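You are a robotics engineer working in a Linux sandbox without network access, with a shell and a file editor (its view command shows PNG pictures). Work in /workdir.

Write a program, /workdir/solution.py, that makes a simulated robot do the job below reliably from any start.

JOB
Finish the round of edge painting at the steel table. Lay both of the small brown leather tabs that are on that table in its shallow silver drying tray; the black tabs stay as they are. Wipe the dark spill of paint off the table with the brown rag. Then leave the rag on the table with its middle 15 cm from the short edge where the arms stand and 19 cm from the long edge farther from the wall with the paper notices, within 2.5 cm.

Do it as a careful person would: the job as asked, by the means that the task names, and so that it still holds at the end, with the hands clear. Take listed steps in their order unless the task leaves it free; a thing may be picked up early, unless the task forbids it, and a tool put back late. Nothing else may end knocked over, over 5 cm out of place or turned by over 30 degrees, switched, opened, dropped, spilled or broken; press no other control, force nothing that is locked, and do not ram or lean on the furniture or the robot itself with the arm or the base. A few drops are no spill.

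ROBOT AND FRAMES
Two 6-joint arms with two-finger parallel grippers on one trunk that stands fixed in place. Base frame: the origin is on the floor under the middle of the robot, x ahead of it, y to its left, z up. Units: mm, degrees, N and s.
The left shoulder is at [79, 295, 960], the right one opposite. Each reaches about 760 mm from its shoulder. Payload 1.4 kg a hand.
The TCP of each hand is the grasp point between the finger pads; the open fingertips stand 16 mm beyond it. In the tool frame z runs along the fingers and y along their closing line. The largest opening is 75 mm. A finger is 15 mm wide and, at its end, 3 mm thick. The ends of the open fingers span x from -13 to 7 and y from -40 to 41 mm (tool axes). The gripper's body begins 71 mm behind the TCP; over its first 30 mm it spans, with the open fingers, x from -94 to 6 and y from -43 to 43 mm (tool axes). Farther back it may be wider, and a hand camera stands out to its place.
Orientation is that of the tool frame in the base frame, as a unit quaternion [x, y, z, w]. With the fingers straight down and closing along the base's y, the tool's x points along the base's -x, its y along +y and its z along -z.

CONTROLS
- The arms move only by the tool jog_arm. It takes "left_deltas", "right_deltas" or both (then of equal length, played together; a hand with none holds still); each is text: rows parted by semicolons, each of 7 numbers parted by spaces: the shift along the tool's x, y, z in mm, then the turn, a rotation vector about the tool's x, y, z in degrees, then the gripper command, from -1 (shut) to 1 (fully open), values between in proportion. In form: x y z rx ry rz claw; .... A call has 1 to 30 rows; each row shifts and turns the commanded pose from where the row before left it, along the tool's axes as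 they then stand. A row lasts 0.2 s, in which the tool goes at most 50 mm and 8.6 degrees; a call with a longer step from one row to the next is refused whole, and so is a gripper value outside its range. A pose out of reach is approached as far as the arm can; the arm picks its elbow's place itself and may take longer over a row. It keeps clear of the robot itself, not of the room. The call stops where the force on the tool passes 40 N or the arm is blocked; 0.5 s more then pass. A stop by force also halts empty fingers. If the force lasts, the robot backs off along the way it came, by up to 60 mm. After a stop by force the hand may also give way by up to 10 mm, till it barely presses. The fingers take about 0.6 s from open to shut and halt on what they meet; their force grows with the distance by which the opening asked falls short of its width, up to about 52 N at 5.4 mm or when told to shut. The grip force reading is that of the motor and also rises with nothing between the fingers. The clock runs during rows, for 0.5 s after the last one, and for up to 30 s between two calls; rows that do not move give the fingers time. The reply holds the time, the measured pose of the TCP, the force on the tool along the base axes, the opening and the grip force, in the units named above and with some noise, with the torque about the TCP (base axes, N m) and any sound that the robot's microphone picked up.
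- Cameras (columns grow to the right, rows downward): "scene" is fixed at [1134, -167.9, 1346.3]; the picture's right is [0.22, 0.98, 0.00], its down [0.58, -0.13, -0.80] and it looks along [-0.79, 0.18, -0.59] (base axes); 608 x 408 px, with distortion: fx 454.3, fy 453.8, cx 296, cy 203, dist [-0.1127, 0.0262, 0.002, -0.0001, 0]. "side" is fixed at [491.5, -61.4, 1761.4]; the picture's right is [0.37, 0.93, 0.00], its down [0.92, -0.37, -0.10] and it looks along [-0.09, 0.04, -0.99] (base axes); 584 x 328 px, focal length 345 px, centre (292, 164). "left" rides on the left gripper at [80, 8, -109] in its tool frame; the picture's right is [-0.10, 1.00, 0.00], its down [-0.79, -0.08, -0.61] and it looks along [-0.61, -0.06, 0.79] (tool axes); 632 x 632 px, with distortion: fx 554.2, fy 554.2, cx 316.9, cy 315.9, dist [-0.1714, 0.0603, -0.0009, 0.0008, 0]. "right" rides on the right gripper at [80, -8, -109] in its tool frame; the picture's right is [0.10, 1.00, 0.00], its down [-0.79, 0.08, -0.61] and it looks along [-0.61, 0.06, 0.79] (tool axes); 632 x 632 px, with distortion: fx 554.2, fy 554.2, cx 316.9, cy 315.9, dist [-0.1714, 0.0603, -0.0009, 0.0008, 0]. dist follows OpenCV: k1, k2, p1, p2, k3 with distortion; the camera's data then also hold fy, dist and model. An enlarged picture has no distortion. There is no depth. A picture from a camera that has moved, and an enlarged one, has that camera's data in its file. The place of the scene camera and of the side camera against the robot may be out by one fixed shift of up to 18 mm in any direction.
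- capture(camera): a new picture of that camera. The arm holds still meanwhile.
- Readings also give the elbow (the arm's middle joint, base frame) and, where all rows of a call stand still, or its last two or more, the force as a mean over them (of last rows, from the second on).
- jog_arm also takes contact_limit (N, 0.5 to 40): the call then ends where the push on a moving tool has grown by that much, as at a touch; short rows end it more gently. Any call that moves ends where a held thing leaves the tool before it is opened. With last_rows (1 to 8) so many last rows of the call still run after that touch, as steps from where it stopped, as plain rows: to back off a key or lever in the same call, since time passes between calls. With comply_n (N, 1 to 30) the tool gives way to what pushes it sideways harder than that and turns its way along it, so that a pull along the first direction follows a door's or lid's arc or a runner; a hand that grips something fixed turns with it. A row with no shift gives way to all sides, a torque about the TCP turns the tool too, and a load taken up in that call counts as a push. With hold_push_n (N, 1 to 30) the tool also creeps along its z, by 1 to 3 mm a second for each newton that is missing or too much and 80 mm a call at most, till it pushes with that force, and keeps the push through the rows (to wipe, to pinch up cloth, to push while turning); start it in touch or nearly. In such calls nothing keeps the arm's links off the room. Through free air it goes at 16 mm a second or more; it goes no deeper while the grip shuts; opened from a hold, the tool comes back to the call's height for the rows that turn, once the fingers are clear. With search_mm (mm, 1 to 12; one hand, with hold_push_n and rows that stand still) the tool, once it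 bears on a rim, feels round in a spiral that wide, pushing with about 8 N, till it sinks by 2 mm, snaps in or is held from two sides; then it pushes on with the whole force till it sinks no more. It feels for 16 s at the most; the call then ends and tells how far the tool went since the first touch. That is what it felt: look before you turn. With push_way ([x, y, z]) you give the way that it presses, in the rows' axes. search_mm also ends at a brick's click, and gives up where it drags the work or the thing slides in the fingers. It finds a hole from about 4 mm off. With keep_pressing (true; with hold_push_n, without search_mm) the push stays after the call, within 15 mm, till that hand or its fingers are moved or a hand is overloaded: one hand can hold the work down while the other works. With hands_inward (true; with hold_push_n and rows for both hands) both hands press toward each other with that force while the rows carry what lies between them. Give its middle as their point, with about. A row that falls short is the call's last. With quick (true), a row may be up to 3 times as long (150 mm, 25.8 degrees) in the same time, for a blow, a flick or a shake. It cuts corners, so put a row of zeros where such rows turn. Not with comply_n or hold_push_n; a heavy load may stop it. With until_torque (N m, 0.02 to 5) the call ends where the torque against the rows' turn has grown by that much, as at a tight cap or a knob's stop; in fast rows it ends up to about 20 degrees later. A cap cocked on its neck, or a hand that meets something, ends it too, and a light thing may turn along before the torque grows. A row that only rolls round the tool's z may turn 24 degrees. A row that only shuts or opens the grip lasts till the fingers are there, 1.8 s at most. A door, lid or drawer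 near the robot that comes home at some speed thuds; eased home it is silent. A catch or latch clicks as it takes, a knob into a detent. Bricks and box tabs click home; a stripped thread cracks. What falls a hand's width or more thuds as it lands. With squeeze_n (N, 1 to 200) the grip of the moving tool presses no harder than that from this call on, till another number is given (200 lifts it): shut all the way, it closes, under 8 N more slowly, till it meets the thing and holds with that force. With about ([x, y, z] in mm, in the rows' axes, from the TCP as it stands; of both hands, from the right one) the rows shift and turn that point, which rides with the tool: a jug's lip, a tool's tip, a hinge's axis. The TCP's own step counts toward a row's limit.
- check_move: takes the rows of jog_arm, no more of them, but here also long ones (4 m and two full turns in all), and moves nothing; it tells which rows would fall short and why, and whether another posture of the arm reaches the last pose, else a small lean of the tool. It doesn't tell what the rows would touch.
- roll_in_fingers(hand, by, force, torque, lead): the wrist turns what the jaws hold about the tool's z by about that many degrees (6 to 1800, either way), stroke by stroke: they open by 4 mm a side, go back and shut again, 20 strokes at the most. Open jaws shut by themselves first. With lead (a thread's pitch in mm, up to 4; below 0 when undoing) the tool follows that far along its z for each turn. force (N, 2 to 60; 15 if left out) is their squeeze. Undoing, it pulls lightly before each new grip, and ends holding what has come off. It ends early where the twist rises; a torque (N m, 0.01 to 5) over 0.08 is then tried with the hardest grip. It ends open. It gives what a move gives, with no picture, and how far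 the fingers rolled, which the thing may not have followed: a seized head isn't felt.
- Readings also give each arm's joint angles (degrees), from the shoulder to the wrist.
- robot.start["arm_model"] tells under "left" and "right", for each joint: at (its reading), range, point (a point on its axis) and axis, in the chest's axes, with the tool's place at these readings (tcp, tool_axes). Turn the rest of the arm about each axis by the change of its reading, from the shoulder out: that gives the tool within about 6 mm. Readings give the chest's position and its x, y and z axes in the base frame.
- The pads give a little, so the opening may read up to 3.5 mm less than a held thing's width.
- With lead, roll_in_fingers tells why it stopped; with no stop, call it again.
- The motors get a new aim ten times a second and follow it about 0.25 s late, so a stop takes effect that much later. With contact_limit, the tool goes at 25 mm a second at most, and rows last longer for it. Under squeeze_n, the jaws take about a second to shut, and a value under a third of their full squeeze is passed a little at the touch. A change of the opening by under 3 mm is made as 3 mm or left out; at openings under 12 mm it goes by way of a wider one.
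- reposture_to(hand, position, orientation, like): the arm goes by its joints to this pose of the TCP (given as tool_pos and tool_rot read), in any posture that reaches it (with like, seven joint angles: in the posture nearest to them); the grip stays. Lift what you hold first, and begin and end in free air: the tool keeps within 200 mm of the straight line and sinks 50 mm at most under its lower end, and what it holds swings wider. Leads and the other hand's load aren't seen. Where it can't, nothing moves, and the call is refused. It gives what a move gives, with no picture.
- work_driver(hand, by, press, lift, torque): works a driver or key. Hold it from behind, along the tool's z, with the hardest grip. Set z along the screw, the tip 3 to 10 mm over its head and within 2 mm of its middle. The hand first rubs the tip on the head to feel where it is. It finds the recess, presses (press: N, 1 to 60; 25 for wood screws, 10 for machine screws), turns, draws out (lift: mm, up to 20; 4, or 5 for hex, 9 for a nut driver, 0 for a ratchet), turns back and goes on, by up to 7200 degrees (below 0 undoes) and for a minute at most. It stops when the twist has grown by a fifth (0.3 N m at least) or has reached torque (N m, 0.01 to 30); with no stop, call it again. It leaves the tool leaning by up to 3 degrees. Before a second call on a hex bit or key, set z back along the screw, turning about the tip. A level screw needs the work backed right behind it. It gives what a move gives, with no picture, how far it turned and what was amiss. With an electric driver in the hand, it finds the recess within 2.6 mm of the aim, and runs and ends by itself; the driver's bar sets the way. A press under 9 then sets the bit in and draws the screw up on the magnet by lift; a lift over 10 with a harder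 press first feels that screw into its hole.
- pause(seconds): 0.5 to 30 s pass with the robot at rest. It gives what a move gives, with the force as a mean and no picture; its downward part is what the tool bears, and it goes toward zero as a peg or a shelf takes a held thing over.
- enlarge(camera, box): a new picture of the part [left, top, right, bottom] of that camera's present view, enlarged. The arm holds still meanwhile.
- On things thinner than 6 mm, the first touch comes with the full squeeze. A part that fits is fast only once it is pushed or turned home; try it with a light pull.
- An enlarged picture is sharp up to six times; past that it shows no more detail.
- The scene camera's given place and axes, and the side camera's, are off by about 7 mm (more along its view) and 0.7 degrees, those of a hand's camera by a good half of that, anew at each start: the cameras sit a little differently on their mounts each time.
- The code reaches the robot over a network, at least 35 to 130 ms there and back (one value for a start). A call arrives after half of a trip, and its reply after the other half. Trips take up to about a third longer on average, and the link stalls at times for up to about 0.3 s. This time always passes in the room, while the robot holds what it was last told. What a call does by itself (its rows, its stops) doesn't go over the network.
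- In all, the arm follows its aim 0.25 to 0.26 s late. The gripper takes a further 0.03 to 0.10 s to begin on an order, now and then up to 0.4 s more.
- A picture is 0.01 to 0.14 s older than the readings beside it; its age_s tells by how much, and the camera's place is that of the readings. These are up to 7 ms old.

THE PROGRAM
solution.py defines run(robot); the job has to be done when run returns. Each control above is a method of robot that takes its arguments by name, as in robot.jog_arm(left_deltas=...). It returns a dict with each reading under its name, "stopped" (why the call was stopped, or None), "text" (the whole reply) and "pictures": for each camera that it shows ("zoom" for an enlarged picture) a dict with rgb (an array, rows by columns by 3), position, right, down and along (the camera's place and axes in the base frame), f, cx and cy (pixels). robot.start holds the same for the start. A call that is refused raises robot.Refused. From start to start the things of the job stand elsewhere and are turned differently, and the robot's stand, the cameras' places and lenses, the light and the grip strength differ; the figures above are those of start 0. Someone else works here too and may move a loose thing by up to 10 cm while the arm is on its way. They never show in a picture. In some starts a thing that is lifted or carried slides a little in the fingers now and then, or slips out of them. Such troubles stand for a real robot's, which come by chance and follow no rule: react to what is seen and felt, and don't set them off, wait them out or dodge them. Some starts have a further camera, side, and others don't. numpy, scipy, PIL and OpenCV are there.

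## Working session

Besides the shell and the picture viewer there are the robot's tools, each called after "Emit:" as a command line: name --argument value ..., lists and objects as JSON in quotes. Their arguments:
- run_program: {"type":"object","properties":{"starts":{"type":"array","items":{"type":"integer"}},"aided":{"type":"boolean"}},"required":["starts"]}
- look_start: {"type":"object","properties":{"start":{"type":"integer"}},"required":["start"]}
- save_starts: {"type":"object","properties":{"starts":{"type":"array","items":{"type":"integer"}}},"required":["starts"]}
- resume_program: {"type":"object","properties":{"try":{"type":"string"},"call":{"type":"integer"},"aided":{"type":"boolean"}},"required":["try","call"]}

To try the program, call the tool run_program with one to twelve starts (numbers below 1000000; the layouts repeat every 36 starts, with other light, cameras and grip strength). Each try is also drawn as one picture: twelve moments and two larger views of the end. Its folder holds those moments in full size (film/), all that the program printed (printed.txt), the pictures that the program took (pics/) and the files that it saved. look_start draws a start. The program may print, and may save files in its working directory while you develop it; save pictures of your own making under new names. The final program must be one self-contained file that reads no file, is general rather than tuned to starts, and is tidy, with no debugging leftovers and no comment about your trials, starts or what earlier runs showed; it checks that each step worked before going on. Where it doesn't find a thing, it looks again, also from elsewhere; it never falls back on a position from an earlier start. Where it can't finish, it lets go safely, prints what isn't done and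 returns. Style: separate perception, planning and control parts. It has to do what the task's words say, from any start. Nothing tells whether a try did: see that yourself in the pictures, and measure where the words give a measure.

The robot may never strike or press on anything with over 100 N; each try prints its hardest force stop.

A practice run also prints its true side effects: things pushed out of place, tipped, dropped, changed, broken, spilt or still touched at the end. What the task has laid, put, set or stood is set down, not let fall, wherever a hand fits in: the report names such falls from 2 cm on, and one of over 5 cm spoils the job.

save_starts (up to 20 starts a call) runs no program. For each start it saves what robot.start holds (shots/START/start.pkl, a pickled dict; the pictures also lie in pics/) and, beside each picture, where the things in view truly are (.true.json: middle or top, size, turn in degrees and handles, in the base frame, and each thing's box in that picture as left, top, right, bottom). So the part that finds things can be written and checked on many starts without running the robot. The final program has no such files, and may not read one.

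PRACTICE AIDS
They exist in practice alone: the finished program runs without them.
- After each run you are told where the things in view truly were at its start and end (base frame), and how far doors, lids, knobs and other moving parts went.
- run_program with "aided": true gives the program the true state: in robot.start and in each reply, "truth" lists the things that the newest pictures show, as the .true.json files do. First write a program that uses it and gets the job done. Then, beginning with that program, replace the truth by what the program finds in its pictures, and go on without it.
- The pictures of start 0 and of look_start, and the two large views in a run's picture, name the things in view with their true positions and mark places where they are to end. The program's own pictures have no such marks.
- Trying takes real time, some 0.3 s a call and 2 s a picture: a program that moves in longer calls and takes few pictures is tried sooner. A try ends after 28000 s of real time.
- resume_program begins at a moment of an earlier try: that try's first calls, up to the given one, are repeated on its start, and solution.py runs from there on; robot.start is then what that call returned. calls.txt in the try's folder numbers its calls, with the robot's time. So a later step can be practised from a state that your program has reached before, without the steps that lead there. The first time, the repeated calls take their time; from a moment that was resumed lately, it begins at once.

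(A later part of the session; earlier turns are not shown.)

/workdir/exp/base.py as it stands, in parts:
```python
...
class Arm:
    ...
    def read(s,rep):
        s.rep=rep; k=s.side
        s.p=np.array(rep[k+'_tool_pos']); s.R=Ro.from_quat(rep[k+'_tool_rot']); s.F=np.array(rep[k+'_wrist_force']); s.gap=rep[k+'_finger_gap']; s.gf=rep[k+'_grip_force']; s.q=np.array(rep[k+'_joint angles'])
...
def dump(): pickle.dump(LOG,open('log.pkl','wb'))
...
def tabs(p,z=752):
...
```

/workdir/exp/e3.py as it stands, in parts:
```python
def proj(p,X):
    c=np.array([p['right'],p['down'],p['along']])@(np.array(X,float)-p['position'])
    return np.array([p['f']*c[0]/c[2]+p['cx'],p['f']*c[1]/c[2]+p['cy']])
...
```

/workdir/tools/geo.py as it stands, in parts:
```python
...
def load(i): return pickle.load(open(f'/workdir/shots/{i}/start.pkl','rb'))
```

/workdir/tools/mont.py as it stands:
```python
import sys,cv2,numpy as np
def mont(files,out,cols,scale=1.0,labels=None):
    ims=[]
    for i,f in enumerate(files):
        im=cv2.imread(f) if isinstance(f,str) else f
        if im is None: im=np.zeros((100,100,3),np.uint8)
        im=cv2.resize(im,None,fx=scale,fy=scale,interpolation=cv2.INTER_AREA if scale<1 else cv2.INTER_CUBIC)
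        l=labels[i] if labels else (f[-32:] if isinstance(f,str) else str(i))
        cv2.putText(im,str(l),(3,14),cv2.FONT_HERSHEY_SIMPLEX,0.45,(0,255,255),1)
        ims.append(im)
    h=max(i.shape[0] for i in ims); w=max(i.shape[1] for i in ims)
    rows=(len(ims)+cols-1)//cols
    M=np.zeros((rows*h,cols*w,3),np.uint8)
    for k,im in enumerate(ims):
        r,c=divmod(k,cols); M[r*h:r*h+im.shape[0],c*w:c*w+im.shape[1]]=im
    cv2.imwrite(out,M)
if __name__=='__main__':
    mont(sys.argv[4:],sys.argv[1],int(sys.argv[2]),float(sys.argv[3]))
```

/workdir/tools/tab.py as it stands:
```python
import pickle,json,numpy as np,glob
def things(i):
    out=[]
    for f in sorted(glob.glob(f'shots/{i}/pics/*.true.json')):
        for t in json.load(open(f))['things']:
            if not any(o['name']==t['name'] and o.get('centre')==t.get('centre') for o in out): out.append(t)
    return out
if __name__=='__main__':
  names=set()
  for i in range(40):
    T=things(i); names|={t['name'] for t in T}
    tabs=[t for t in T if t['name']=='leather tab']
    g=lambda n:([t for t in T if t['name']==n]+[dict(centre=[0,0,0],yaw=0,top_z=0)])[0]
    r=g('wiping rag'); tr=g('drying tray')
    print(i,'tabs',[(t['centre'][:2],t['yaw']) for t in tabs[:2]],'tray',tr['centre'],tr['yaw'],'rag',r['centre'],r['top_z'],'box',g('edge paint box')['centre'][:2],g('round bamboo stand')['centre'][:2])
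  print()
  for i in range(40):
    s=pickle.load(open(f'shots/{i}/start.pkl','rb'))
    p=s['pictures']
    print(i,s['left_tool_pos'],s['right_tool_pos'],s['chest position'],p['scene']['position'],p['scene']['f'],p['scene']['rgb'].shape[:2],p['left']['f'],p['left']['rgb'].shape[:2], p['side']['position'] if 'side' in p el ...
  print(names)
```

View /workdir/view/b.png

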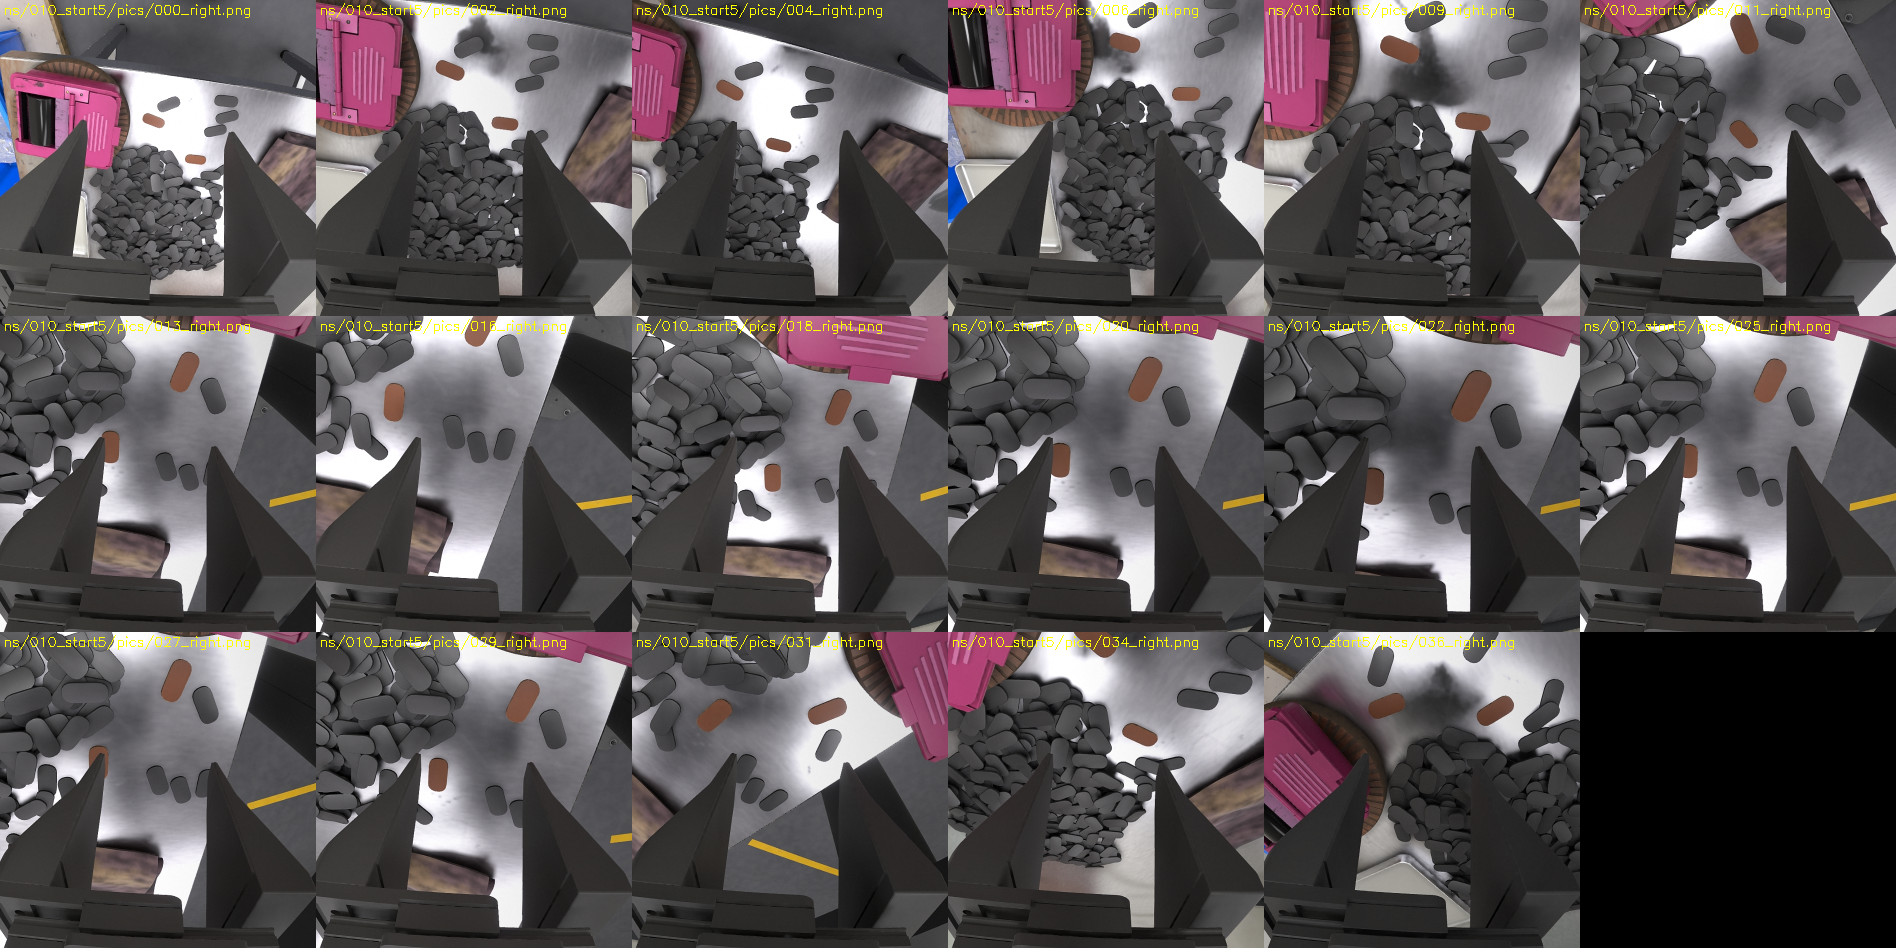

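```bash
cd /workdir; cat > tools/truepose.py <<'E'
import sys; sys.path.insert(0,'/workdir/tools')
from geo import *
from scipy.optimize import least_squares
from scipy.spatial.transform import Rotation as Ro
from scipy.ndimage import map_coordinates
exec(open('/workdir/exp/base.py').read())
def outline(L=31,W=16,r=6.5,n=10):
    P=[];N=[]
    for k,(sx,sy) in enumerate([(1,1),(-1,1),(-1,-1),(1,-1)]):
        for a in np.linspace(0,np.pi/2,5)+k*np.pi/2:
            d=np.array([np.cos(a),np.sin(a)]); P.append([sx*(L/2-r),sy*(W/2-r)]+r*d); N.append(d)
    for x in np.linspace(-7,7,6):
        for s in(1,-1): P.append([x,s*W/2]); N.append([0,s])
    return np.array(P),np.array(N,float)
OP,ON=outline()
def tabpts(t,dv=(0,0,0),grow=0):
    a=np.radians(t['yaw']+dv[2]); M=np.array([[np.cos(a),np.sin(a)],[-np.sin(a),np.cos(a)]])
    P=(OP+grow*ON)@M+t['centre'][:2]+np.array(dv[:2]); N=ON@M
    return P,N
def pose(p,v):
    R0=np.array([p['right'],p['down'],p['along']]); return R0@Ro.from_rotvec(v[:3]).as_matrix().T,p['position']+v[3:6]
def lift(P,N,cam):
    facing=((cam[:2]-P)*N).sum(1)>0
    return np.c_[P,np.where(facing,750.3,752)]
def measure(p,v,T,dv,rng,G):
    R,t=pose(p,v); out=[]
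    for k,th in enumerate(T):
        P,N=tabpts(th,dv[k]); X=lift(P,N,t); u=proj(p,X,R,t); n=proj(p,X+np.c_[N,0*N[:,0]]*.5,R,t)-u; sc=np.linalg.norm(n,axis=1,keepdims=True); n/=sc
        if (u<8).any() or (u>624).any() or fingers[u[:,1].astype(int),u[:,0].astype(int)].any(): continue
        s=np.linspace(-1,1,81)*rng*2*sc.mean()
        Q=u[:,None]+s[None,:,None]*n[:,None]
        prof=np.stack([map_coordinates(G[...,c],[Q[...,1],Q[...,0]],order=3,prefilter=False) for c in range(3)],-1)
        g=np.gradient(prof.sum(2),axis=1)
        j=np.argmax(g,1); ok=(j>0)&(j<80)&(g.max(1)/(s[1]-s[0])>6)
        for i in np.where(ok)[0]: out.append((k,i,Q[i,j[i]],n[i]))
    return out
fingers=np.zeros((632,632),np.uint8)
cv2.fillPoly(fingers,[np.array([[215,222],[235,240],[190,500],[430,500],[425,250],[445,235],[632,450],[632,632],[0,632],[0,400]])],1)
def resid(p,v,T,dv,M,grow=0):
    R,t=pose(p,v); X={k:proj(p,lift(*tabpts(T[k],dv[k],grow),t),R,t) for k in {m[0] for m in M}}
    return np.array([(X[k][i]-q)@n for k,i,q,n in M])
def solve(run):
    L=pickle.load(open(run+'/log.pkl','rb'))
    T0=[t for t in L[0][1]['truth'] if t['name']=='leather tab'][:2]
    off=np.array([t for t in L[0][1]['truth'] if t['name']=='drying tray'][0]['centre'][:2])-[600,-245]
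    T=T0+[dict(centre=np.array(c)+off,yaw=y) for c,y in(((340,-68),-58),((324,7),-88),((346.6,14),-66),((370,3),-68))]
    dv=np.zeros((6,3)); V=[];Ms=[];Ps=[];tags=[];reps=[]
    for tag,rep in L:
        p=rep['pictures']['right']; B=tabs(p); G=cv2.GaussianBlur(p['rgb'].astype(np.float32),(0,0),1)
        pr=[(min(T0,key=lambda t:np.linalg.norm(b[0]-t['centre'][:2]))['centre'][:2]-b[0]) for b in B if b[2]>380]
        if not pr: continue
        v=np.zeros(6); v[3:5]=np.mean(pr,0)
        for rng in(5,4,3,2,1.5,1,1):
            M=measure(p,v,T,dv,rng,G)
            if len(M)<40: break
            v0=v; v=least_squares(lambda v:np.r_[resid(p,v,T,dv,M),v[:3]/.03,v[3:]/20],v,x_scale=[.01]*3+[1]*3,loss='soft_l1').x
        if len({m[0] for m in M})<3: continue
        V.append(v);Ms.append(M);Ps.append(p);tags.append(tag);reps.append(rep)
    def f(x):
        d=x[:18].reshape(6,3); return np.concatenate([resid(p,x[19+6*i:25+6*i],T,d,M,x[18])/.4 for i,(p,M) in enumerate(zip(Ps,Ms))]+[x[:18]/.3])
    x=least_squares(f,np.r_[np.zeros(19),np.ravel(V)],x_scale=np.r_[np.ones(19),([.01]*3+[1]*3)*len(V)],loss='cauchy',max_nfev=25).x
    out=[]
    for i,tag in enumerate(tags):
        v=x[19+6*i:25+6*i]; r=resid(Ps[i],v,T,x[:18].reshape(6,3),Ms[i],x[18])
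        tcp=np.array(reps[i]['right_tool_pos']); dt=Ps[i]['position']+v[3:]+Ro.from_rotvec(v[:3]).apply(tcp-Ps[i]['position'])-tcp
        print(f"{tag:6s} rot={np.degrees(v[:3])} dcam={v[3:]} dtcp={dt} n={len({m[0] for m in Ms[i]})} med={np.median(np.abs(r)):.2f}")
        out.append((tag,v,np.median(np.abs(r)),len({m[0] for m in Ms[i]})))
    print('grow',x[18]); pickle.dump(out,open(run+'/true.pkl','wb'))
if __name__=='__main__':
    for r in sys.argv[1:]: print(r); solve(r)
E
time python3 tools/truepose.py runs/010_start5 runs/010_start1 runs/010_start13
```

```text
runs/010_start5
s0     rot=[ 7.1 -0.3  4.3] dcam=[-32.2 -11.8 -22.4] dtcp=[-32.9   7.6 -19.8] n=4 med=0.82
s1     rot=[-3.7  4.9 -4.4] dcam=[44.5 28.3 -8.7] dtcp=[ 35.8  15.2 -15.9] n=3 med=0.71
s2     rot=[-8.  -7.1 -0.7] dcam=[-71.9  58.6 -27.7] dtcp=[-59.3  43.2 -15.1] n=6 med=1.14
s3     rot=[-3.6  2.9  0.9] dcam=[ 7.5 -3.3 -3. ] dtcp=[ 1.9 -9.  -7.2] n=3 med=0.16
s4     rot=[-2.8  3.6  1.3] dcam=[11.9 -6.3 -2.3] dtcp=[  3.5 -10.7  -8.4] n=5 med=0.20
s5     rot=[-2.8  4.2  1.4] dcam=[13.2 -5.3 -7.8] dtcp=[  3.2 -11.1 -10.6] n=4 med=0.20
s7     rot=[-2.5  4.1  1.6] dcam=[11.4 -2.  -6. ] dtcp=[ 1.3 -7.  -9. ] n=4 med=0.21
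s8     rot=[-3.   4.1  1.5] dcam=[13.6 -5.1 -5.8] dtcp=[  3.7 -11.2  -9.1] n=4 med=0.20
s9     rot=[-3.   4.1  1.5] dcam=[13.6 -5.5 -4.3] dtcp=[  3.6 -11.7  -7.6] n=3 med=0.20
s10    rot=[-2.8  4.2  1.4] dcam=[13.6 -5.3 -7.5] dtcp=[  3.7 -11.  -10.1] n=4 med=0.20
s12    rot=[-3.7  3.8  1.6] dcam=[12.5 -4.7 -6.2] dtcp=[  2.9 -11.9 -11.2] n=3 med=0.26
s13    rot=[-3.6  4.4  2. ] dcam=[ 11.5  -0.1 -15.1] dtcp=[  1.6  -9.4 -13. ] n=4 med=0.25
s14    rot=[-2.4  3.3  1.8] dcam=[  8.1 -11.4  -7.5] dtcp=[  1.9 -11.8 -15.3] n=3 med=0.26
s15    rot=[-1.8  3.3  1.9] dcam=[  4.8 -10.3  -7.5] dtcp=[  0.2 -11.7  -9.5] n=3 med=0.18
grow -0.43588538737751004
runs/010_start1
start  rot=[ -1.2 -14.2   4.9] dcam=[ -3.   89.9 -77.7] dtcp=[ 20.4  95.7 -55.1] n=4 med=0.77
s0     rot=[-4.7  2.8  0.2] dcam=[-27.9  89.3   1.3] dtcp=[-33.5  80.4  -3. ] n=4 med=0.49
s1     rot=[ 0.3 -0.   1.7] dcam=[  3.8  -4.9 -11.1] dtcp=[  3.2  -2.  -11. ] n=6 med=0.22
s2     rot=[-0.3 -4.5  2.4] dcam=[-30.5  37.1 -34.8] dtcp=[-22.2  40.1 -28.1] n=4 med=0.48
s3     rot=[-0.9 -0.5  1.1] dcam=[-1.4  2.  -8.2] dtcp=[-0.6  1.9 -7.6] n=4 med=0.19
s4     rot=[-0.8 -0.1  1.3] dcam=[ 1.8  3.6 -6.6] dtcp=[ 0.5  3.2 -7.4] n=5 med=0.18
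s5     rot=[-0.2 -0.4  1.5] dcam=[ 0.4  4.4 -7.9] dtcp=[-0.8  3.8 -8.2] n=4 med=0.24
s7     rot=[-0.3 -0.1  1.7] dcam=[ 0.3  6.9 -6.8] dtcp=[-2.   6.3 -7.2] n=4 med=0.23
s8     rot=[-0.5 -0.7  1.6] dcam=[-0.4  4.9 -5.6] dtcp=[-1.3  3.6 -6.5] n=3 med=0.28
s9     rot=[-0.3 -0.2  1.5] dcam=[ 1.6  3.5 -5.6] dtcp=[-0.1  2.8 -6. ] n=3 med=0.24
s10    rot=[-0.2 -0.2  1.6] dcam=[ 1.1  4.4 -7.5] dtcp=[-0.7  3.7 -7.8] n=4 med=0.23
s12    rot=[-0.7 -0.1  1.5] dcam=[ 1.3  4.6 -6.6] dtcp=[-0.6  3.5 -7.5] n=4 med=0.20
s13    rot=[-0.4 -0.   1.9] dcam=[-1.7  8.6 -7.6] dtcp=[-3.3  5.5 -8. ] n=5 med=0.22
s14    rot=[ 0.  -0.5  1.7] dcam=[-0.5 -1.5 -9.1] dtcp=[-1.3  1.7 -8.2] n=3 med=0.26
s15    rot=[ 0.5 -0.8  2.2] dcam=[-6.7 -3.7 -8.2] dtcp=[-3.4 -0.3 -7.7] n=3 med=0.18
grow -0.5063304125913524
runs/010_start13
start  rot=[-2.1  0.4 -1.5] dcam=[-1.7 35.2 -1.5] dtcp=[-2.4 29.  -2.3] n=4 med=3.64
s0     rot=[-1.1 -0.   1.1] dcam=[ 1.7 -1.8 -4.8] dtcp=[ 1.6 -2.4 -4.9] n=6 med=0.19
s1     rot=[-0.8  0.2  1.4] dcam=[ 5.2 -5.9 -4.8] dtcp=[ 4.3 -5.6 -5.3] n=6 med=0.20
s2     rot=[-8.7  4.  -5.6] dcam=[  9.8 104.  -13.8] dtcp=[  0.4  79.6 -16.5] n=5 med=0.80
s3     rot=[ 6.3 -4.5  2.5] dcam=[-18.  -16.8 -16.8] dtcp=[-10.4  -1.6  -8.7] n=4 med=2.42
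s4     rot=[-1.7  0.   0.9] dcam=[1.6 1.9 0.8] dtcp=[ 0.5 -0.6 -1. ] n=5 med=0.17
s5     rot=[-1.3  0.1  1.2] dcam=[ 0.7  0.9 -0.6] dtcp=[-1.1 -1.7 -2.3] n=4 med=0.17
s6     rot=[-2.9  0.4  1.3] dcam=[2.7 5.9 2.2] dtcp=[ 0.2 -0.2 -1.5] n=4 med=0.18
s7     rot=[-1.1 -0.   1.4] dcam=[-0.8  3.4  0.3] dtcp=[-2.6  1.2 -1.3] n=4 med=0.18
s8     rot=[-1.1  0.5  1.2] dcam=[2.3 0.3 0.2] dtcp=[-0.3 -2.  -1.2] n=4 med=0.18
s9     rot=[-1.2  0.1  1.3] dcam=[1.9 0.4 1.8] dtcp=[-0.  -2.2  0.1] n=3 med=0.25
s10    rot=[-1.1  0.2  1.2] dcam=[ 1.8  0.8 -0.4] dtcp=[-0.2 -1.6 -1.9] n=4 med=0.17
s11    rot=[-1.  -0.   1.5] dcam=[1.7 2.8 0.4] dtcp=[-0.3  0.4 -1. ] n=4 med=0.15
s12    rot=[-1.6  0.   1.3] dcam=[ 0.3  1.  -0.1] dtcp=[-1.4 -2.  -2.2] n=3 med=0.16
s13    rot=[-1.8  0.  -0.8] dcam=[ 47.3 -23.8  -5.2] dtcp=[ 47.9 -26.4  -6.7] n=4 med=4.48
s14    rot=[-1.6 -0.3  1.1] dcam=[-0.9 -0.7 -3. ] dtcp=[-1.3 -0.9 -3.7] n=3 med=0.26
s15    rot=[-0.3  0.3  1.8] dcam=[-0.5 -6.5 -1.8] dtcp=[ 0.6 -5.1 -1.8] n=3 med=0.20
grow -0.40180235887326277
real	0m47.621s
user	0m54.054s
sys	0m0.267s
```

```bash
cd /workdir; ls; ls exp tools runs; cat exp/base.py; cat exp/e5.py
```

```text
exp
pics
runs
shots
solution.py
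start0
tools
view
exp:
base.py
e1.py
e2.py
e3.py
e4.py
e5.py

runs:
003_start4
004_start0
005_start0
006_start0
007_start0
008_start0
009_start1
009_start5
010_start1
010_start11
010_start13
010_start18
010_start5
010_start8

tools:
col.py
geo.py
mont.py
pnp.py
tab.py
truepose.py
import numpy as np, cv2, pickle, time
from scipy.spatial.transform import Rotation as Ro
np.set_printoptions(precision=1,suppress=True,linewidth=200)
DOWN=Ro.from_quat([0,1,0,0])
def ori(yaw=0,pitch=0,roll=0):
    return Ro.from_euler('z',yaw,degrees=True)*Ro.from_euler('y',pitch,degrees=True)*Ro.from_euler('x',roll,degrees=True)*DOWN
LOG=[]
class Arm:
    def __init__(s,robot,side):
        s.r=robot; s.side=side; s.read(robot.start); s.cp=s.p.copy(); s.cR=s.R; s.claw=1.0
    def read(s,rep):
        s.rep=rep; k=s.side
        s.p=np.array(rep[k+'_tool_pos']); s.R=Ro.from_quat(rep[k+'_tool_rot']); s.F=np.array(rep[k+'_wrist_force']); s.gap=rep[k+'_finger_gap']; s.gf=rep[k+'_grip_force']; s.q=np.array(rep[k+'_joint angles'])
    def rows(s,p,R,claw,step=40,ang=8,hold=0):
        d=p-s.cp; rv=(s.cR.inv()*R).as_rotvec()
        n=max(1,int(np.ceil(max(np.linalg.norm(d)/step,np.degrees(np.linalg.norm(rv))/ang))))
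        out=[]; Rk=s.cR
        for i in range(n):
            out.append(list(Rk.inv().apply(d/n))+list(np.degrees(rv/n))+[claw]); Rk=Rk*Ro.from_rotvec(rv/n)
        out+=[[0]*6+[claw]]*hold
        return out
    def jog(s,rows,tag='',**kw):
        txt='; '.join(' '.join(f'{v:.3f}' for v in r) for r in rows)
        rep=s.r.jog_arm(**{s.side+'_deltas':txt},**kw); s.read(rep); return rep
    def show(s,tag=''):
        print(f"{tag:10s} t={s.rep['t']:.1f} p={s.p} err={s.p-s.cp} rerr={np.degrees((s.R*s.cR.inv()).as_rotvec())} F={s.F} gap={s.gap} gf={s.gf} q={s.q} stop={s.rep['stopped']}")
    def go(s,p=None,R=None,claw=None,step=40,hold=0,tag='go',**kw):
        p=s.cp if p is None else np.array(p,float); R=s.cR if R is None else R
        if claw is not None: s.claw=claw
        rows=s.rows(p,R,s.claw,step,hold=hold)
        for i in range(0,len(rows),30): rep=s.jog(rows[i:i+30],**kw)
        s.cp=p; s.cR=R; s.show(tag); return rep
    def snap(s,tag='',cam=None):
        rep=s.r.capture(camera=cam or s.side); LOG.append((tag,{**s.rep,**rep})); return rep
def dump(): pickle.dump(LOG,open('log.pkl','wb'))
def tr(rep,name):
    return [t for t in rep.get('truth',[]) if t['name']==name]
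def touch(a,z,lim=4,step=3,tag='touch'):
    p0=a.cp.copy(); rep=a.go([p0[0],p0[1],z],step=step,contact_limit=lim,tag=tag)
    if rep['stopped']: a.cp=np.array([p0[0],p0[1],a.p[2]])
    return rep
def rag(rep):
    for t in tr(rep,'wiping rag'): print('   RAG',t['centre'],t['corners'],t['top_z'],t['lies_open'])
def chroma(rgb):
    L=np.log(cv2.GaussianBlur(rgb.astype(np.float32),(0,0),1.0)+4)
    a=L[...,0]-L[...,1]; b=L[...,1]-L[...,2]
    g=rgb.mean(2); m=(g>50)&(g<230)&(np.abs(a)<.15)&(np.abs(b)<.15)
    return a-np.median(a[m]),b-np.median(b[m])
def back(p,uv,z):
    K=np.array([[p['f'],0,p['cx']],[0,p.get('fy',p['f']),p['cy']],[0,0,1]])
    n=cv2.undistortPoints(np.asarray(uv,np.float64).reshape(-1,1,2),K,np.array(p.get('dist',np.zeros(5)),float)).reshape(-1,2)
    d=np.c_[n,np.ones(len(n))]@np.array([p['right'],p['down'],p['along']])
    return p['position']+d*((z-p['position'][2])/d[:,2:3])
def tabs(p,z=752):
    a,b=chroma(p['rgb']); m=((a>.2)&(b>.07)).astype(np.uint8); out=[]
    for c in cv2.findContours(m,cv2.RETR_EXTERNAL,cv2.CHAIN_APPROX_NONE)[0]:
        if len(c)<30: continue
        P=back(p,c[:,0],z)[:,:2].astype(np.float32); M=cv2.moments(P)
        if not 200<M['m00']<700: continue
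        ang=0.5*np.degrees(np.arctan2(2*M['mu11'],M['mu20']-M['mu02']))
        out.append((np.array([M['m10'],M['m01']])/M['m00'],ang,M['m00'],cv2.minAreaRect(P)[1]))
    return out
def run(robot):
    a=Arm(robot,'right')
    LOG.append(('start',robot.start))
    c=np.array(tr(robot.start,'drying tray')[0]['centre'][:2])+[-210,200]
    S=np.array([60,-300,0.])
    def at(d,z,R,tag):
        a.go([*(c+d),z],R,claw=0.5,hold=1,tag=tag); a.snap(tag)
    def swing(deg,tag):
        Z=Ro.from_euler('z',deg,degrees=True)
        a.go(S+Z.apply(a.cp-S),Z*a.cR,hold=1,tag=tag); a.snap(tag)
    at([-40,0],930,ori(0),'s0')
    swing(8,'s1'); swing(-16,'s2')
    at([0,0],860,ori(0),'s3')
    at([0,0],860,ori(45),'s4')
    at([0,0],860,ori(90),'s5')
    swing(6,'s6'); swing(-12,'s7')
    at([0,0],820,ori(90),'s8')
    at([0,0],790,ori(90),'s9')
    at([0,0],840,ori(90),'s10')
    at([0,0],840,ori(90,0,8),'s11')
    at([0,0],840,ori(90,0,-8),'s12')
    at([0,0],860,ori(135),'s13')
    at([0,0],860,ori(20,-20),'s14')
    at([0,0],860,ori(-45),'s15')
    rep=robot.reposture_to(hand='right',position=[*c,880],orientation=list(ori(0).as_quat())); a.read(rep); a.cp=np.array([*c,880]); a.cR=ori(0); a.show('repo'); print(rep['text'][-300:])
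    print(robot.check_move(right_deltas='-250 -200 80 0 0 0 1')['text'])
    r=robot.check_move(right_deltas='-50 0 0 0 0 0 1'); print(r)
    dump()
```

```bash
cd /workdir; cat tools/truepose.py; cat tools/geo.py; cat tools/pnp.py; cat tools/mont.py; cat exp/e4.py
```

```text
import sys; sys.path.insert(0,'/workdir/tools')
from geo import *
from scipy.optimize import least_squares
from scipy.spatial.transform import Rotation as Ro
from scipy.ndimage import map_coordinates
exec(open('/workdir/exp/base.py').read())
def outline(L=31,W=16,r=6.5,n=10):
    P=[];N=[]
    for k,(sx,sy) in enumerate([(1,1),(-1,1),(-1,-1),(1,-1)]):
        for a in np.linspace(0,np.pi/2,5)+k*np.pi/2:
            d=np.array([np.cos(a),np.sin(a)]); P.append([sx*(L/2-r),sy*(W/2-r)]+r*d); N.append(d)
    for x in np.linspace(-7,7,6):
        for s in(1,-1): P.append([x,s*W/2]); N.append([0,s])
    return np.array(P),np.array(N,float)
OP,ON=outline()
def tabpts(t,dv=(0,0,0),grow=0):
    a=np.radians(t['yaw']+dv[2]); M=np.array([[np.cos(a),np.sin(a)],[-np.sin(a),np.cos(a)]])
    P=(OP+grow*ON)@M+t['centre'][:2]+np.array(dv[:2]); N=ON@M
    return P,N
def pose(p,v):
    R0=np.array([p['right'],p['down'],p['along']]); return R0@Ro.from_rotvec(v[:3]).as_matrix().T,p['position']+v[3:6]
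def lift(P,N,cam):
    facing=((cam[:2]-P)*N).sum(1)>0
    return np.c_[P,np.where(facing,750.3,752)]
def measure(p,v,T,dv,rng,G):
    R,t=pose(p,v); out=[]
    for k,th in enumerate(T):
        P,N=tabpts(th,dv[k]); X=lift(P,N,t); u=proj(p,X,R,t); n=proj(p,X+np.c_[N,0*N[:,0]]*.5,R,t)-u; sc=np.linalg.norm(n,axis=1,keepdims=True); n/=sc
        if (u<8).any() or (u>624).any() or fingers[u[:,1].astype(int),u[:,0].astype(int)].any(): continue
        s=np.linspace(-1,1,81)*rng*2*sc.mean()
        Q=u[:,None]+s[None,:,None]*n[:,None]
        prof=np.stack([map_coordinates(G[...,c],[Q[...,1],Q[...,0]],order=3,prefilter=False) for c in range(3)],-1)
        g=np.gradient(prof.sum(2),axis=1)
        j=np.argmax(g,1); ok=(j>0)&(j<80)&(g.max(1)/(s[1]-s[0])>6)
        for i in np.where(ok)[0]: out.append((k,i,Q[i,j[i]],n[i]))
    return out
fingers=np.zeros((632,632),np.uint8)
cv2.fillPoly(fingers,[np.array([[215,222],[235,240],[190,500],[430,500],[425,250],[445,235],[632,450],[632,632],[0,632],[0,400]])],1)
def resid(p,v,T,dv,M,grow=0):
    R,t=pose(p,v); X={k:proj(p,lift(*tabpts(T[k],dv[k],grow),t),R,t) for k in {m[0] for m in M}}
    return np.array([(X[k][i]-q)@n for k,i,q,n in M])
def solve(run):
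    L=pickle.load(open(run+'/log.pkl','rb'))
    T0=[t for t in L[0][1]['truth'] if t['name']=='leather tab'][:2]
    off=np.array([t for t in L[0][1]['truth'] if t['name']=='drying tray'][0]['centre'][:2])-[600,-245]
    T=T0+[dict(centre=np.array(c)+off,yaw=y) for c,y in(((340,-68),-58),((324,7),-88),((346.6,14),-66),((370,3),-68))]
    dv=np.zeros((6,3)); V=[];Ms=[];Ps=[];tags=[];reps=[]
    for tag,rep in L:
        p=rep['pictures']['right']; B=tabs(p); G=cv2.GaussianBlur(p['rgb'].astype(np.float32),(0,0),1)
        pr=[(min(T0,key=lambda t:np.linalg.norm(b[0]-t['centre'][:2]))['centre'][:2]-b[0]) for b in B if b[2]>380]
        if not pr: continue
        v=np.zeros(6); v[3:5]=np.mean(pr,0)
        for rng in(5,4,3,2,1.5,1,1):
            M=measure(p,v,T,dv,rng,G)
            if len(M)<40: break
            v0=v; v=least_squares(lambda v:np.r_[resid(p,v,T,dv,M),v[:3]/.03,v[3:]/20],v,x_scale=[.01]*3+[1]*3,loss='soft_l1').x
        if len({m[0] for m in M})<3: continue
        V.append(v);Ms.append(M);Ps.append(p);tags.append(tag);reps.append(rep)
    def f(x):
        d=x[:18].reshape(6,3); return np.concatenate([resid(p,x[19+6*i:25+6*i],T,d,M,x[18])/.4 for i,(p,M) in enumerate(zip(Ps,Ms))]+[x[:18]/.3])
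    x=least_squares(f,np.r_[np.zeros(19),np.ravel(V)],x_scale=np.r_[np.ones(19),([.01]*3+[1]*3)*len(V)],loss='cauchy',max_nfev=25).x
    out=[]
    for i,tag in enumerate(tags):
        v=x[19+6*i:25+6*i]; r=resid(Ps[i],v,T,x[:18].reshape(6,3),Ms[i],x[18])
        tcp=np.array(reps[i]['right_tool_pos']); dt=Ps[i]['position']+v[3:]+Ro.from_rotvec(v[:3]).apply(tcp-Ps[i]['position'])-tcp
        print(f"{tag:6s} rot={np.degrees(v[:3])} dcam={v[3:]} dtcp={dt} n={len({m[0] for m in Ms[i]})} med={np.median(np.abs(r)):.2f}")
        out.append((tag,v,np.median(np.abs(r)),len({m[0] for m in Ms[i]})))
    print('grow',x[18]); pickle.dump(out,open(run+'/true.pkl','wb'))
if __name__=='__main__':
    for r in sys.argv[1:]: print(r); solve(r)
import pickle,json,numpy as np,cv2,sys
sys.path.insert(0,'/workdir/tools')
from pnp import proj,corners
from mont import mont
from tab import things
def top(p,x0=200,x1=800,y0=-400,y1=600,z=750,s=1.0):
    xs=np.arange(x0,x1,1/s); ys=np.arange(y0,y1,1/s)
    X,Y=np.meshgrid(xs,ys,indexing='ij')
    P=np.stack([X,Y,np.full_like(X,z)],-1)
    u=proj(p,P).astype(np.float32)
    c=(P-p['position'])@np.array([p['right'],p['down'],p['along']]).T
    bad=(c[...,2]<=0)|(np.hypot(c[...,0],c[...,1])>1.2*c[...,2])
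    u[bad]=-10
    return cv2.remap(p['rgb'][...,::-1].copy(),u[...,0],u[...,1],cv2.INTER_CUBIC)
def overlay(im,T,x0=200,y0=-400,s=1.0):
    f=lambda P:(int(round((P[1]-y0)*s)),int(round((P[0]-x0)*s)))
    for t in T:
        if t['name'] in('leather tab','drying tray'):
            c=corners(t)[[0,2,6,4]]
            cv2.polylines(im,[np.array([f(k) for k in c])],True,(0,255,0),1)
        if t['name']=='wiping rag':
            cv2.polylines(im,[np.array([f(k) for k in t['corners']])],True,(0,255,255),1); cv2.circle(im,f(t['centre']),3,(0,255,255),-1)
            ox,oy=t['centre'][0]-436,t['centre'][1]-143
            cv2.polylines(im,[np.array([f(k) for k in[(900,-300+oy),(300+ox,-300+oy),(300+ox,460+oy),(900,460+oy)]])],False,(0,0,255),1)
    return im
def load(i): return pickle.load(open(f'/workdir/shots/{i}/start.pkl','rb'))
import pickle,json,numpy as np,cv2
from scipy.optimize import least_squares
from scipy.spatial.transform import Rotation as Ro
def proj(p,X,R=None,t=None):
    if R is None: R=np.array([p['right'],p['down'],p['along']]); t=np.array(p['position'])
    c=(np.asarray(X,float)-t)@R.T
    x,y=c[...,0]/c[...,2],c[...,1]/c[...,2]
    k1,k2,p1,p2,k3=p.get('dist',np.zeros(5))
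    r2=x*x+y*y; g=1+k1*r2+k2*r2**2+k3*r2**3
    xd=x*g+2*p1*x*y+p2*(r2+2*x*x); yd=y*g+p1*(r2+2*y*y)+2*p2*x*y
    return np.stack([p['f']*xd+p['cx'],p.get('fy',p['f'])*yd+p['cy']],-1)
def corners(t):
    s=np.array(t['size'])/2; R=Ro.from_euler('z',t['yaw'],degrees=True).as_matrix()
    return np.array([[a*s[0],b*s[1],c*s[2]] for a in(-1,1) for b in(-1,1) for c in(-1,1)])@R.T+t['centre']
def truepose(p,T):
    L=[t for t in T if 'box' in t and t['name'] in('leather tab','drying tray') and t['tilt']==0]
    if len(L)<3: return None
    R0=np.array([p['right'],p['down'],p['along']]); t0=np.array(p['position'])
    def res(v):
        R=R0@Ro.from_rotvec(v[:3]).as_matrix().T; t=t0+v[3:]
        r=[]
        for th in L:
            u=proj(p,corners(th),R,t); r+=list(np.r_[u.min(0),u.max(0)]-th['box'])
        return np.r_[r,v[3:]/100]
    s=least_squares(res,np.zeros(6),x_scale=[.01]*3+[1]*3,loss='soft_l1')
    return s.x,np.sqrt(np.mean(s.fun**2)),len(L)
if __name__=='__main__':
  np.set_printoptions(precision=1,suppress=True)
  for cam in('right','scene'):
    for i in range(20):
        p=pickle.load(open(f'shots/{i}/start.pkl','rb'))['pictures'][cam]
        T=json.load(open(f'shots/{i}/pics/000_{cam}.true.json'))['things']
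        r=truepose(p,T)
        if r: print(cam,i,np.degrees(r[0][:3]),r[0][3:],round(r[1],2),r[2])
import sys,cv2,numpy as np
def mont(files,out,cols,scale=1.0,labels=None):
    ims=[]
    for i,f in enumerate(files):
        im=cv2.imread(f) if isinstance(f,str) else f
        if im is None: im=np.zeros((100,100,3),np.uint8)
        im=cv2.resize(im,None,fx=scale,fy=scale,interpolation=cv2.INTER_AREA if scale<1 else cv2.INTER_CUBIC)
        l=labels[i] if labels else (f[-32:] if isinstance(f,str) else str(i))
        cv2.putText(im,str(l),(3,14),cv2.FONT_HERSHEY_SIMPLEX,0.45,(0,255,255),1)
        ims.append(im)
    h=max(i.shape[0] for i in ims); w=max(i.shape[1] for i in ims)
    rows=(len(ims)+cols-1)//cols
    M=np.zeros((rows*h,cols*w,3),np.uint8)
    for k,im in enumerate(ims):
        r,c=divmod(k,cols); M[r*h:r*h+im.shape[0],c*w:c*w+im.shape[1]]=im
    cv2.imwrite(out,M)
if __name__=='__main__':
    mont(sys.argv[4:],sys.argv[1],int(sys.argv[2]),float(sys.argv[3]))
def run(robot):
    a=Arm(robot,'right')
    c=np.array(tr(robot.start,'leather tab')[1]['centre'][:2]); home=c.copy()
    yaw=90
    for roll in(0,-3,3,-6,6,-9,9):
        print('=== roll',roll)
        cmd=c.copy()
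        for z in(830,800,783):
            a.go([*cmd,z],ori(yaw,0,roll),claw=-0.2,hold=1)
            rep=a.snap(f'r{roll}z{z}'); T=tabs(rep['pictures']['right'])
            c,ang,area,sz=min(T,key=lambda t:np.linalg.norm(t[0]-c))
            tip=a.p+a.R.apply([2,0,16]); e=c-tip[:2]
            print('   tab',c,round(ang,1),round(area),np.array(sz),'e',e,'true',tr(rep,'leather tab')[1]['centre'])
            cmd=a.cp[:2]+e; yaw=(ang-20)%180+20
        a.go([*cmd,778]); touch(a,750,3,step=2)
        a.jog([[0]*6+[a.claw]]*3,hold_push_n=4); a.show('push')
        a.snap('touch')
        a.claw=-1
        a.jog([[0]*6+[-1]]*8,hold_push_n=4,squeeze_n=12); a.show('pinch')
        a.cp[2]=a.p[2]
        a.go(a.cp+[0,0,40],step=10,hold=1)
        rep=a.snap('lift'); print('   LIFTED',a.gap,tr(rep,'leather tab')[1])
        a.go([*a.cp[:2],782]); touch(a,750,3,step=2)
        a.go(claw=-0.2,hold=3); a.go(a.cp+[0,0,60],step=15)
    dump()
```

View /workdir/start0/pics/000_scene.png

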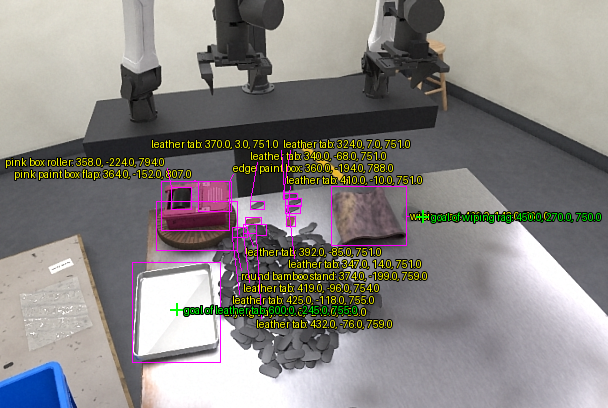

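```bash
cd /workdir; ls runs/010_start5 runs/010_start5/pics | head -60; python3 tools/mont.py view/a.png 3 0.7 shots/{0,5,13}/pics/000_right.png shots/{0,5,13}/pics/000_left.png; cat shots/0/pics/000_scene.true.json | head -c 2500
```

```text
runs/010_start5:
calls.txt
film
film.png
log.pkl
pics
printed.txt
solution.py
true.pkl

runs/010_start5/pics:
000_left.json
000_left.png
000_right.json
000_right.png
000_scene.json
000_scene.png
000_side.json
000_side.png
002_right.json
002_right.png
004_right.json
004_right.png
006_right.json
006_right.png
009_right.json
009_right.png
011_right.json
011_right.png
013_right.json
013_right.png
016_right.json
016_right.png
018_right.json
018_right.png
020_right.json
020_right.png
022_right.json
022_right.png
025_right.json
025_right.png
027_right.json
027_right.png
029_right.json
029_right.png
031_right.json
031_right.png
034_right.json
034_right.png
036_right.json
036_right.png
{"time_s": 0.0, "things": [{"name": "leather tab", "centre": [392.0, -85.0, 751.0], "size": [31.0, 16.0, 2.0], "yaw": -90.0, "tilt": 0, "foot_top_z": [750.0, 752.0], "box": [245, 217, 261, 224]}, {"name": "drying tray", "centre": [600.0, -245.0, 758.0], "size": [180.0, 130.0, 16.0], "yaw": 0.0, "tilt": 0, "foot_top_z": [750.0, 766.0], "box": [132, 262, 220, 362]}, {"name": "leather tab", "centre": [410.0, -10.0, 751.0], "size": [31.0, 16.0, 2.0], "yaw": 156.0, "tilt": 0, "foot_top_z": [750.0, 752.0], "box": [286, 216, 295, 226]}, {"name": "wiping rag", "centre": [436.0, 143.0, 760.0], "corners": [[516.0, 196.0, 757.0], [372.0, 202.0, 764.0], [362.0, 91.0, 762.0], [510.0, 70.0, 757.0]], "top_z": 783.0, "own_corners": [[357.0, 187.0, 759.0], [362.0, 91.0, 762.0], [510.0, 70.0, 757.0], [502.0, 163.0, 760.0]], "lies_open": 0.39, "box": [331, 186, 406, 245]}, {"name":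 "pink paint box flap", "centre": [364.0, -152.0, 807.0], "handles": [[366.0, -126.0, 807.0]], "moves": "turns", "axis": [1.0, -0.08, 0.0], "pivot": [361.0, -183.0, 809.0], "now": -0.0, "shut_open": [0.0, 115.0], "box": [198, 181, 231, 211]}, {"name": "edge paint box", "centre": [360.0, -194.0, 788.0], "size": [130.0, 110.0, 40.0], "yaw": -95.0, "tilt": 0, "foot_top_z": [768.0, 808.0], "box": [161, 181, 229, 230]}, {"name": "pink box roller", "centre": [358.0, -224.0, 794.0], "moves": "turns", "axis": [1.0, -0.08, 0.0], "pivot": [358.0, -224.0, 794.0], "now": 0.0, "shut_open": [0.0, 360.0], "box": [171, 187, 191, 209]}, {"name": "leather tab", "centre": [340.0, -68.0, 751.0], "size": [31.0, 16.0, 2.0], "yaw": -58.0, "tilt": 0, "foot_top_z": [750.0, 752.0], "box": [250, 201, 264, 209]}, {"name": "leather tab", "centre": [324.0, 7.0, 751.0], "size": [31.0, 16.0, 2.0], "yaw": -88.0, "tilt": 0, "foot_top_z": [750.0, 752.0], "box": [283, 193, 297, 199]}, {"name": "leather tab", "centre": [347.0, 14.0, 751.0], "size": [31.0, 16.0, 2.0], "yaw": -66.0, "tilt": 0, "foot_top_z": [750.0, 752.0], "box": [288, 198, 301, 206]}, {"name": "round bamboo stand", "centre": [374.0, -199.0, 759.0], "size": [163.0, 163.0, 18.0], "yaw": -90.0, "tilt": 0, "foot_top_z": [750.0, 768.0], "box": [156, 201, 237, 250]}, {"name": "leather tab", "centre": [370.0, 3.0, 751.0], "size": [31.0, 16.0, 2.0], "yaw": -68.0, "tilt": 0, "foot_top_z": [750.0, 752.0], "box": [285, 205, 300, 213]}, {"name": "leather tab", "centre": [419.0, -96.0, 754.0], "size": [31.0, 16.0, 2.0], "yaw": -45.0, "tilt": 5, "foot_top_z": [752.0, 757.0], "box": 
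```

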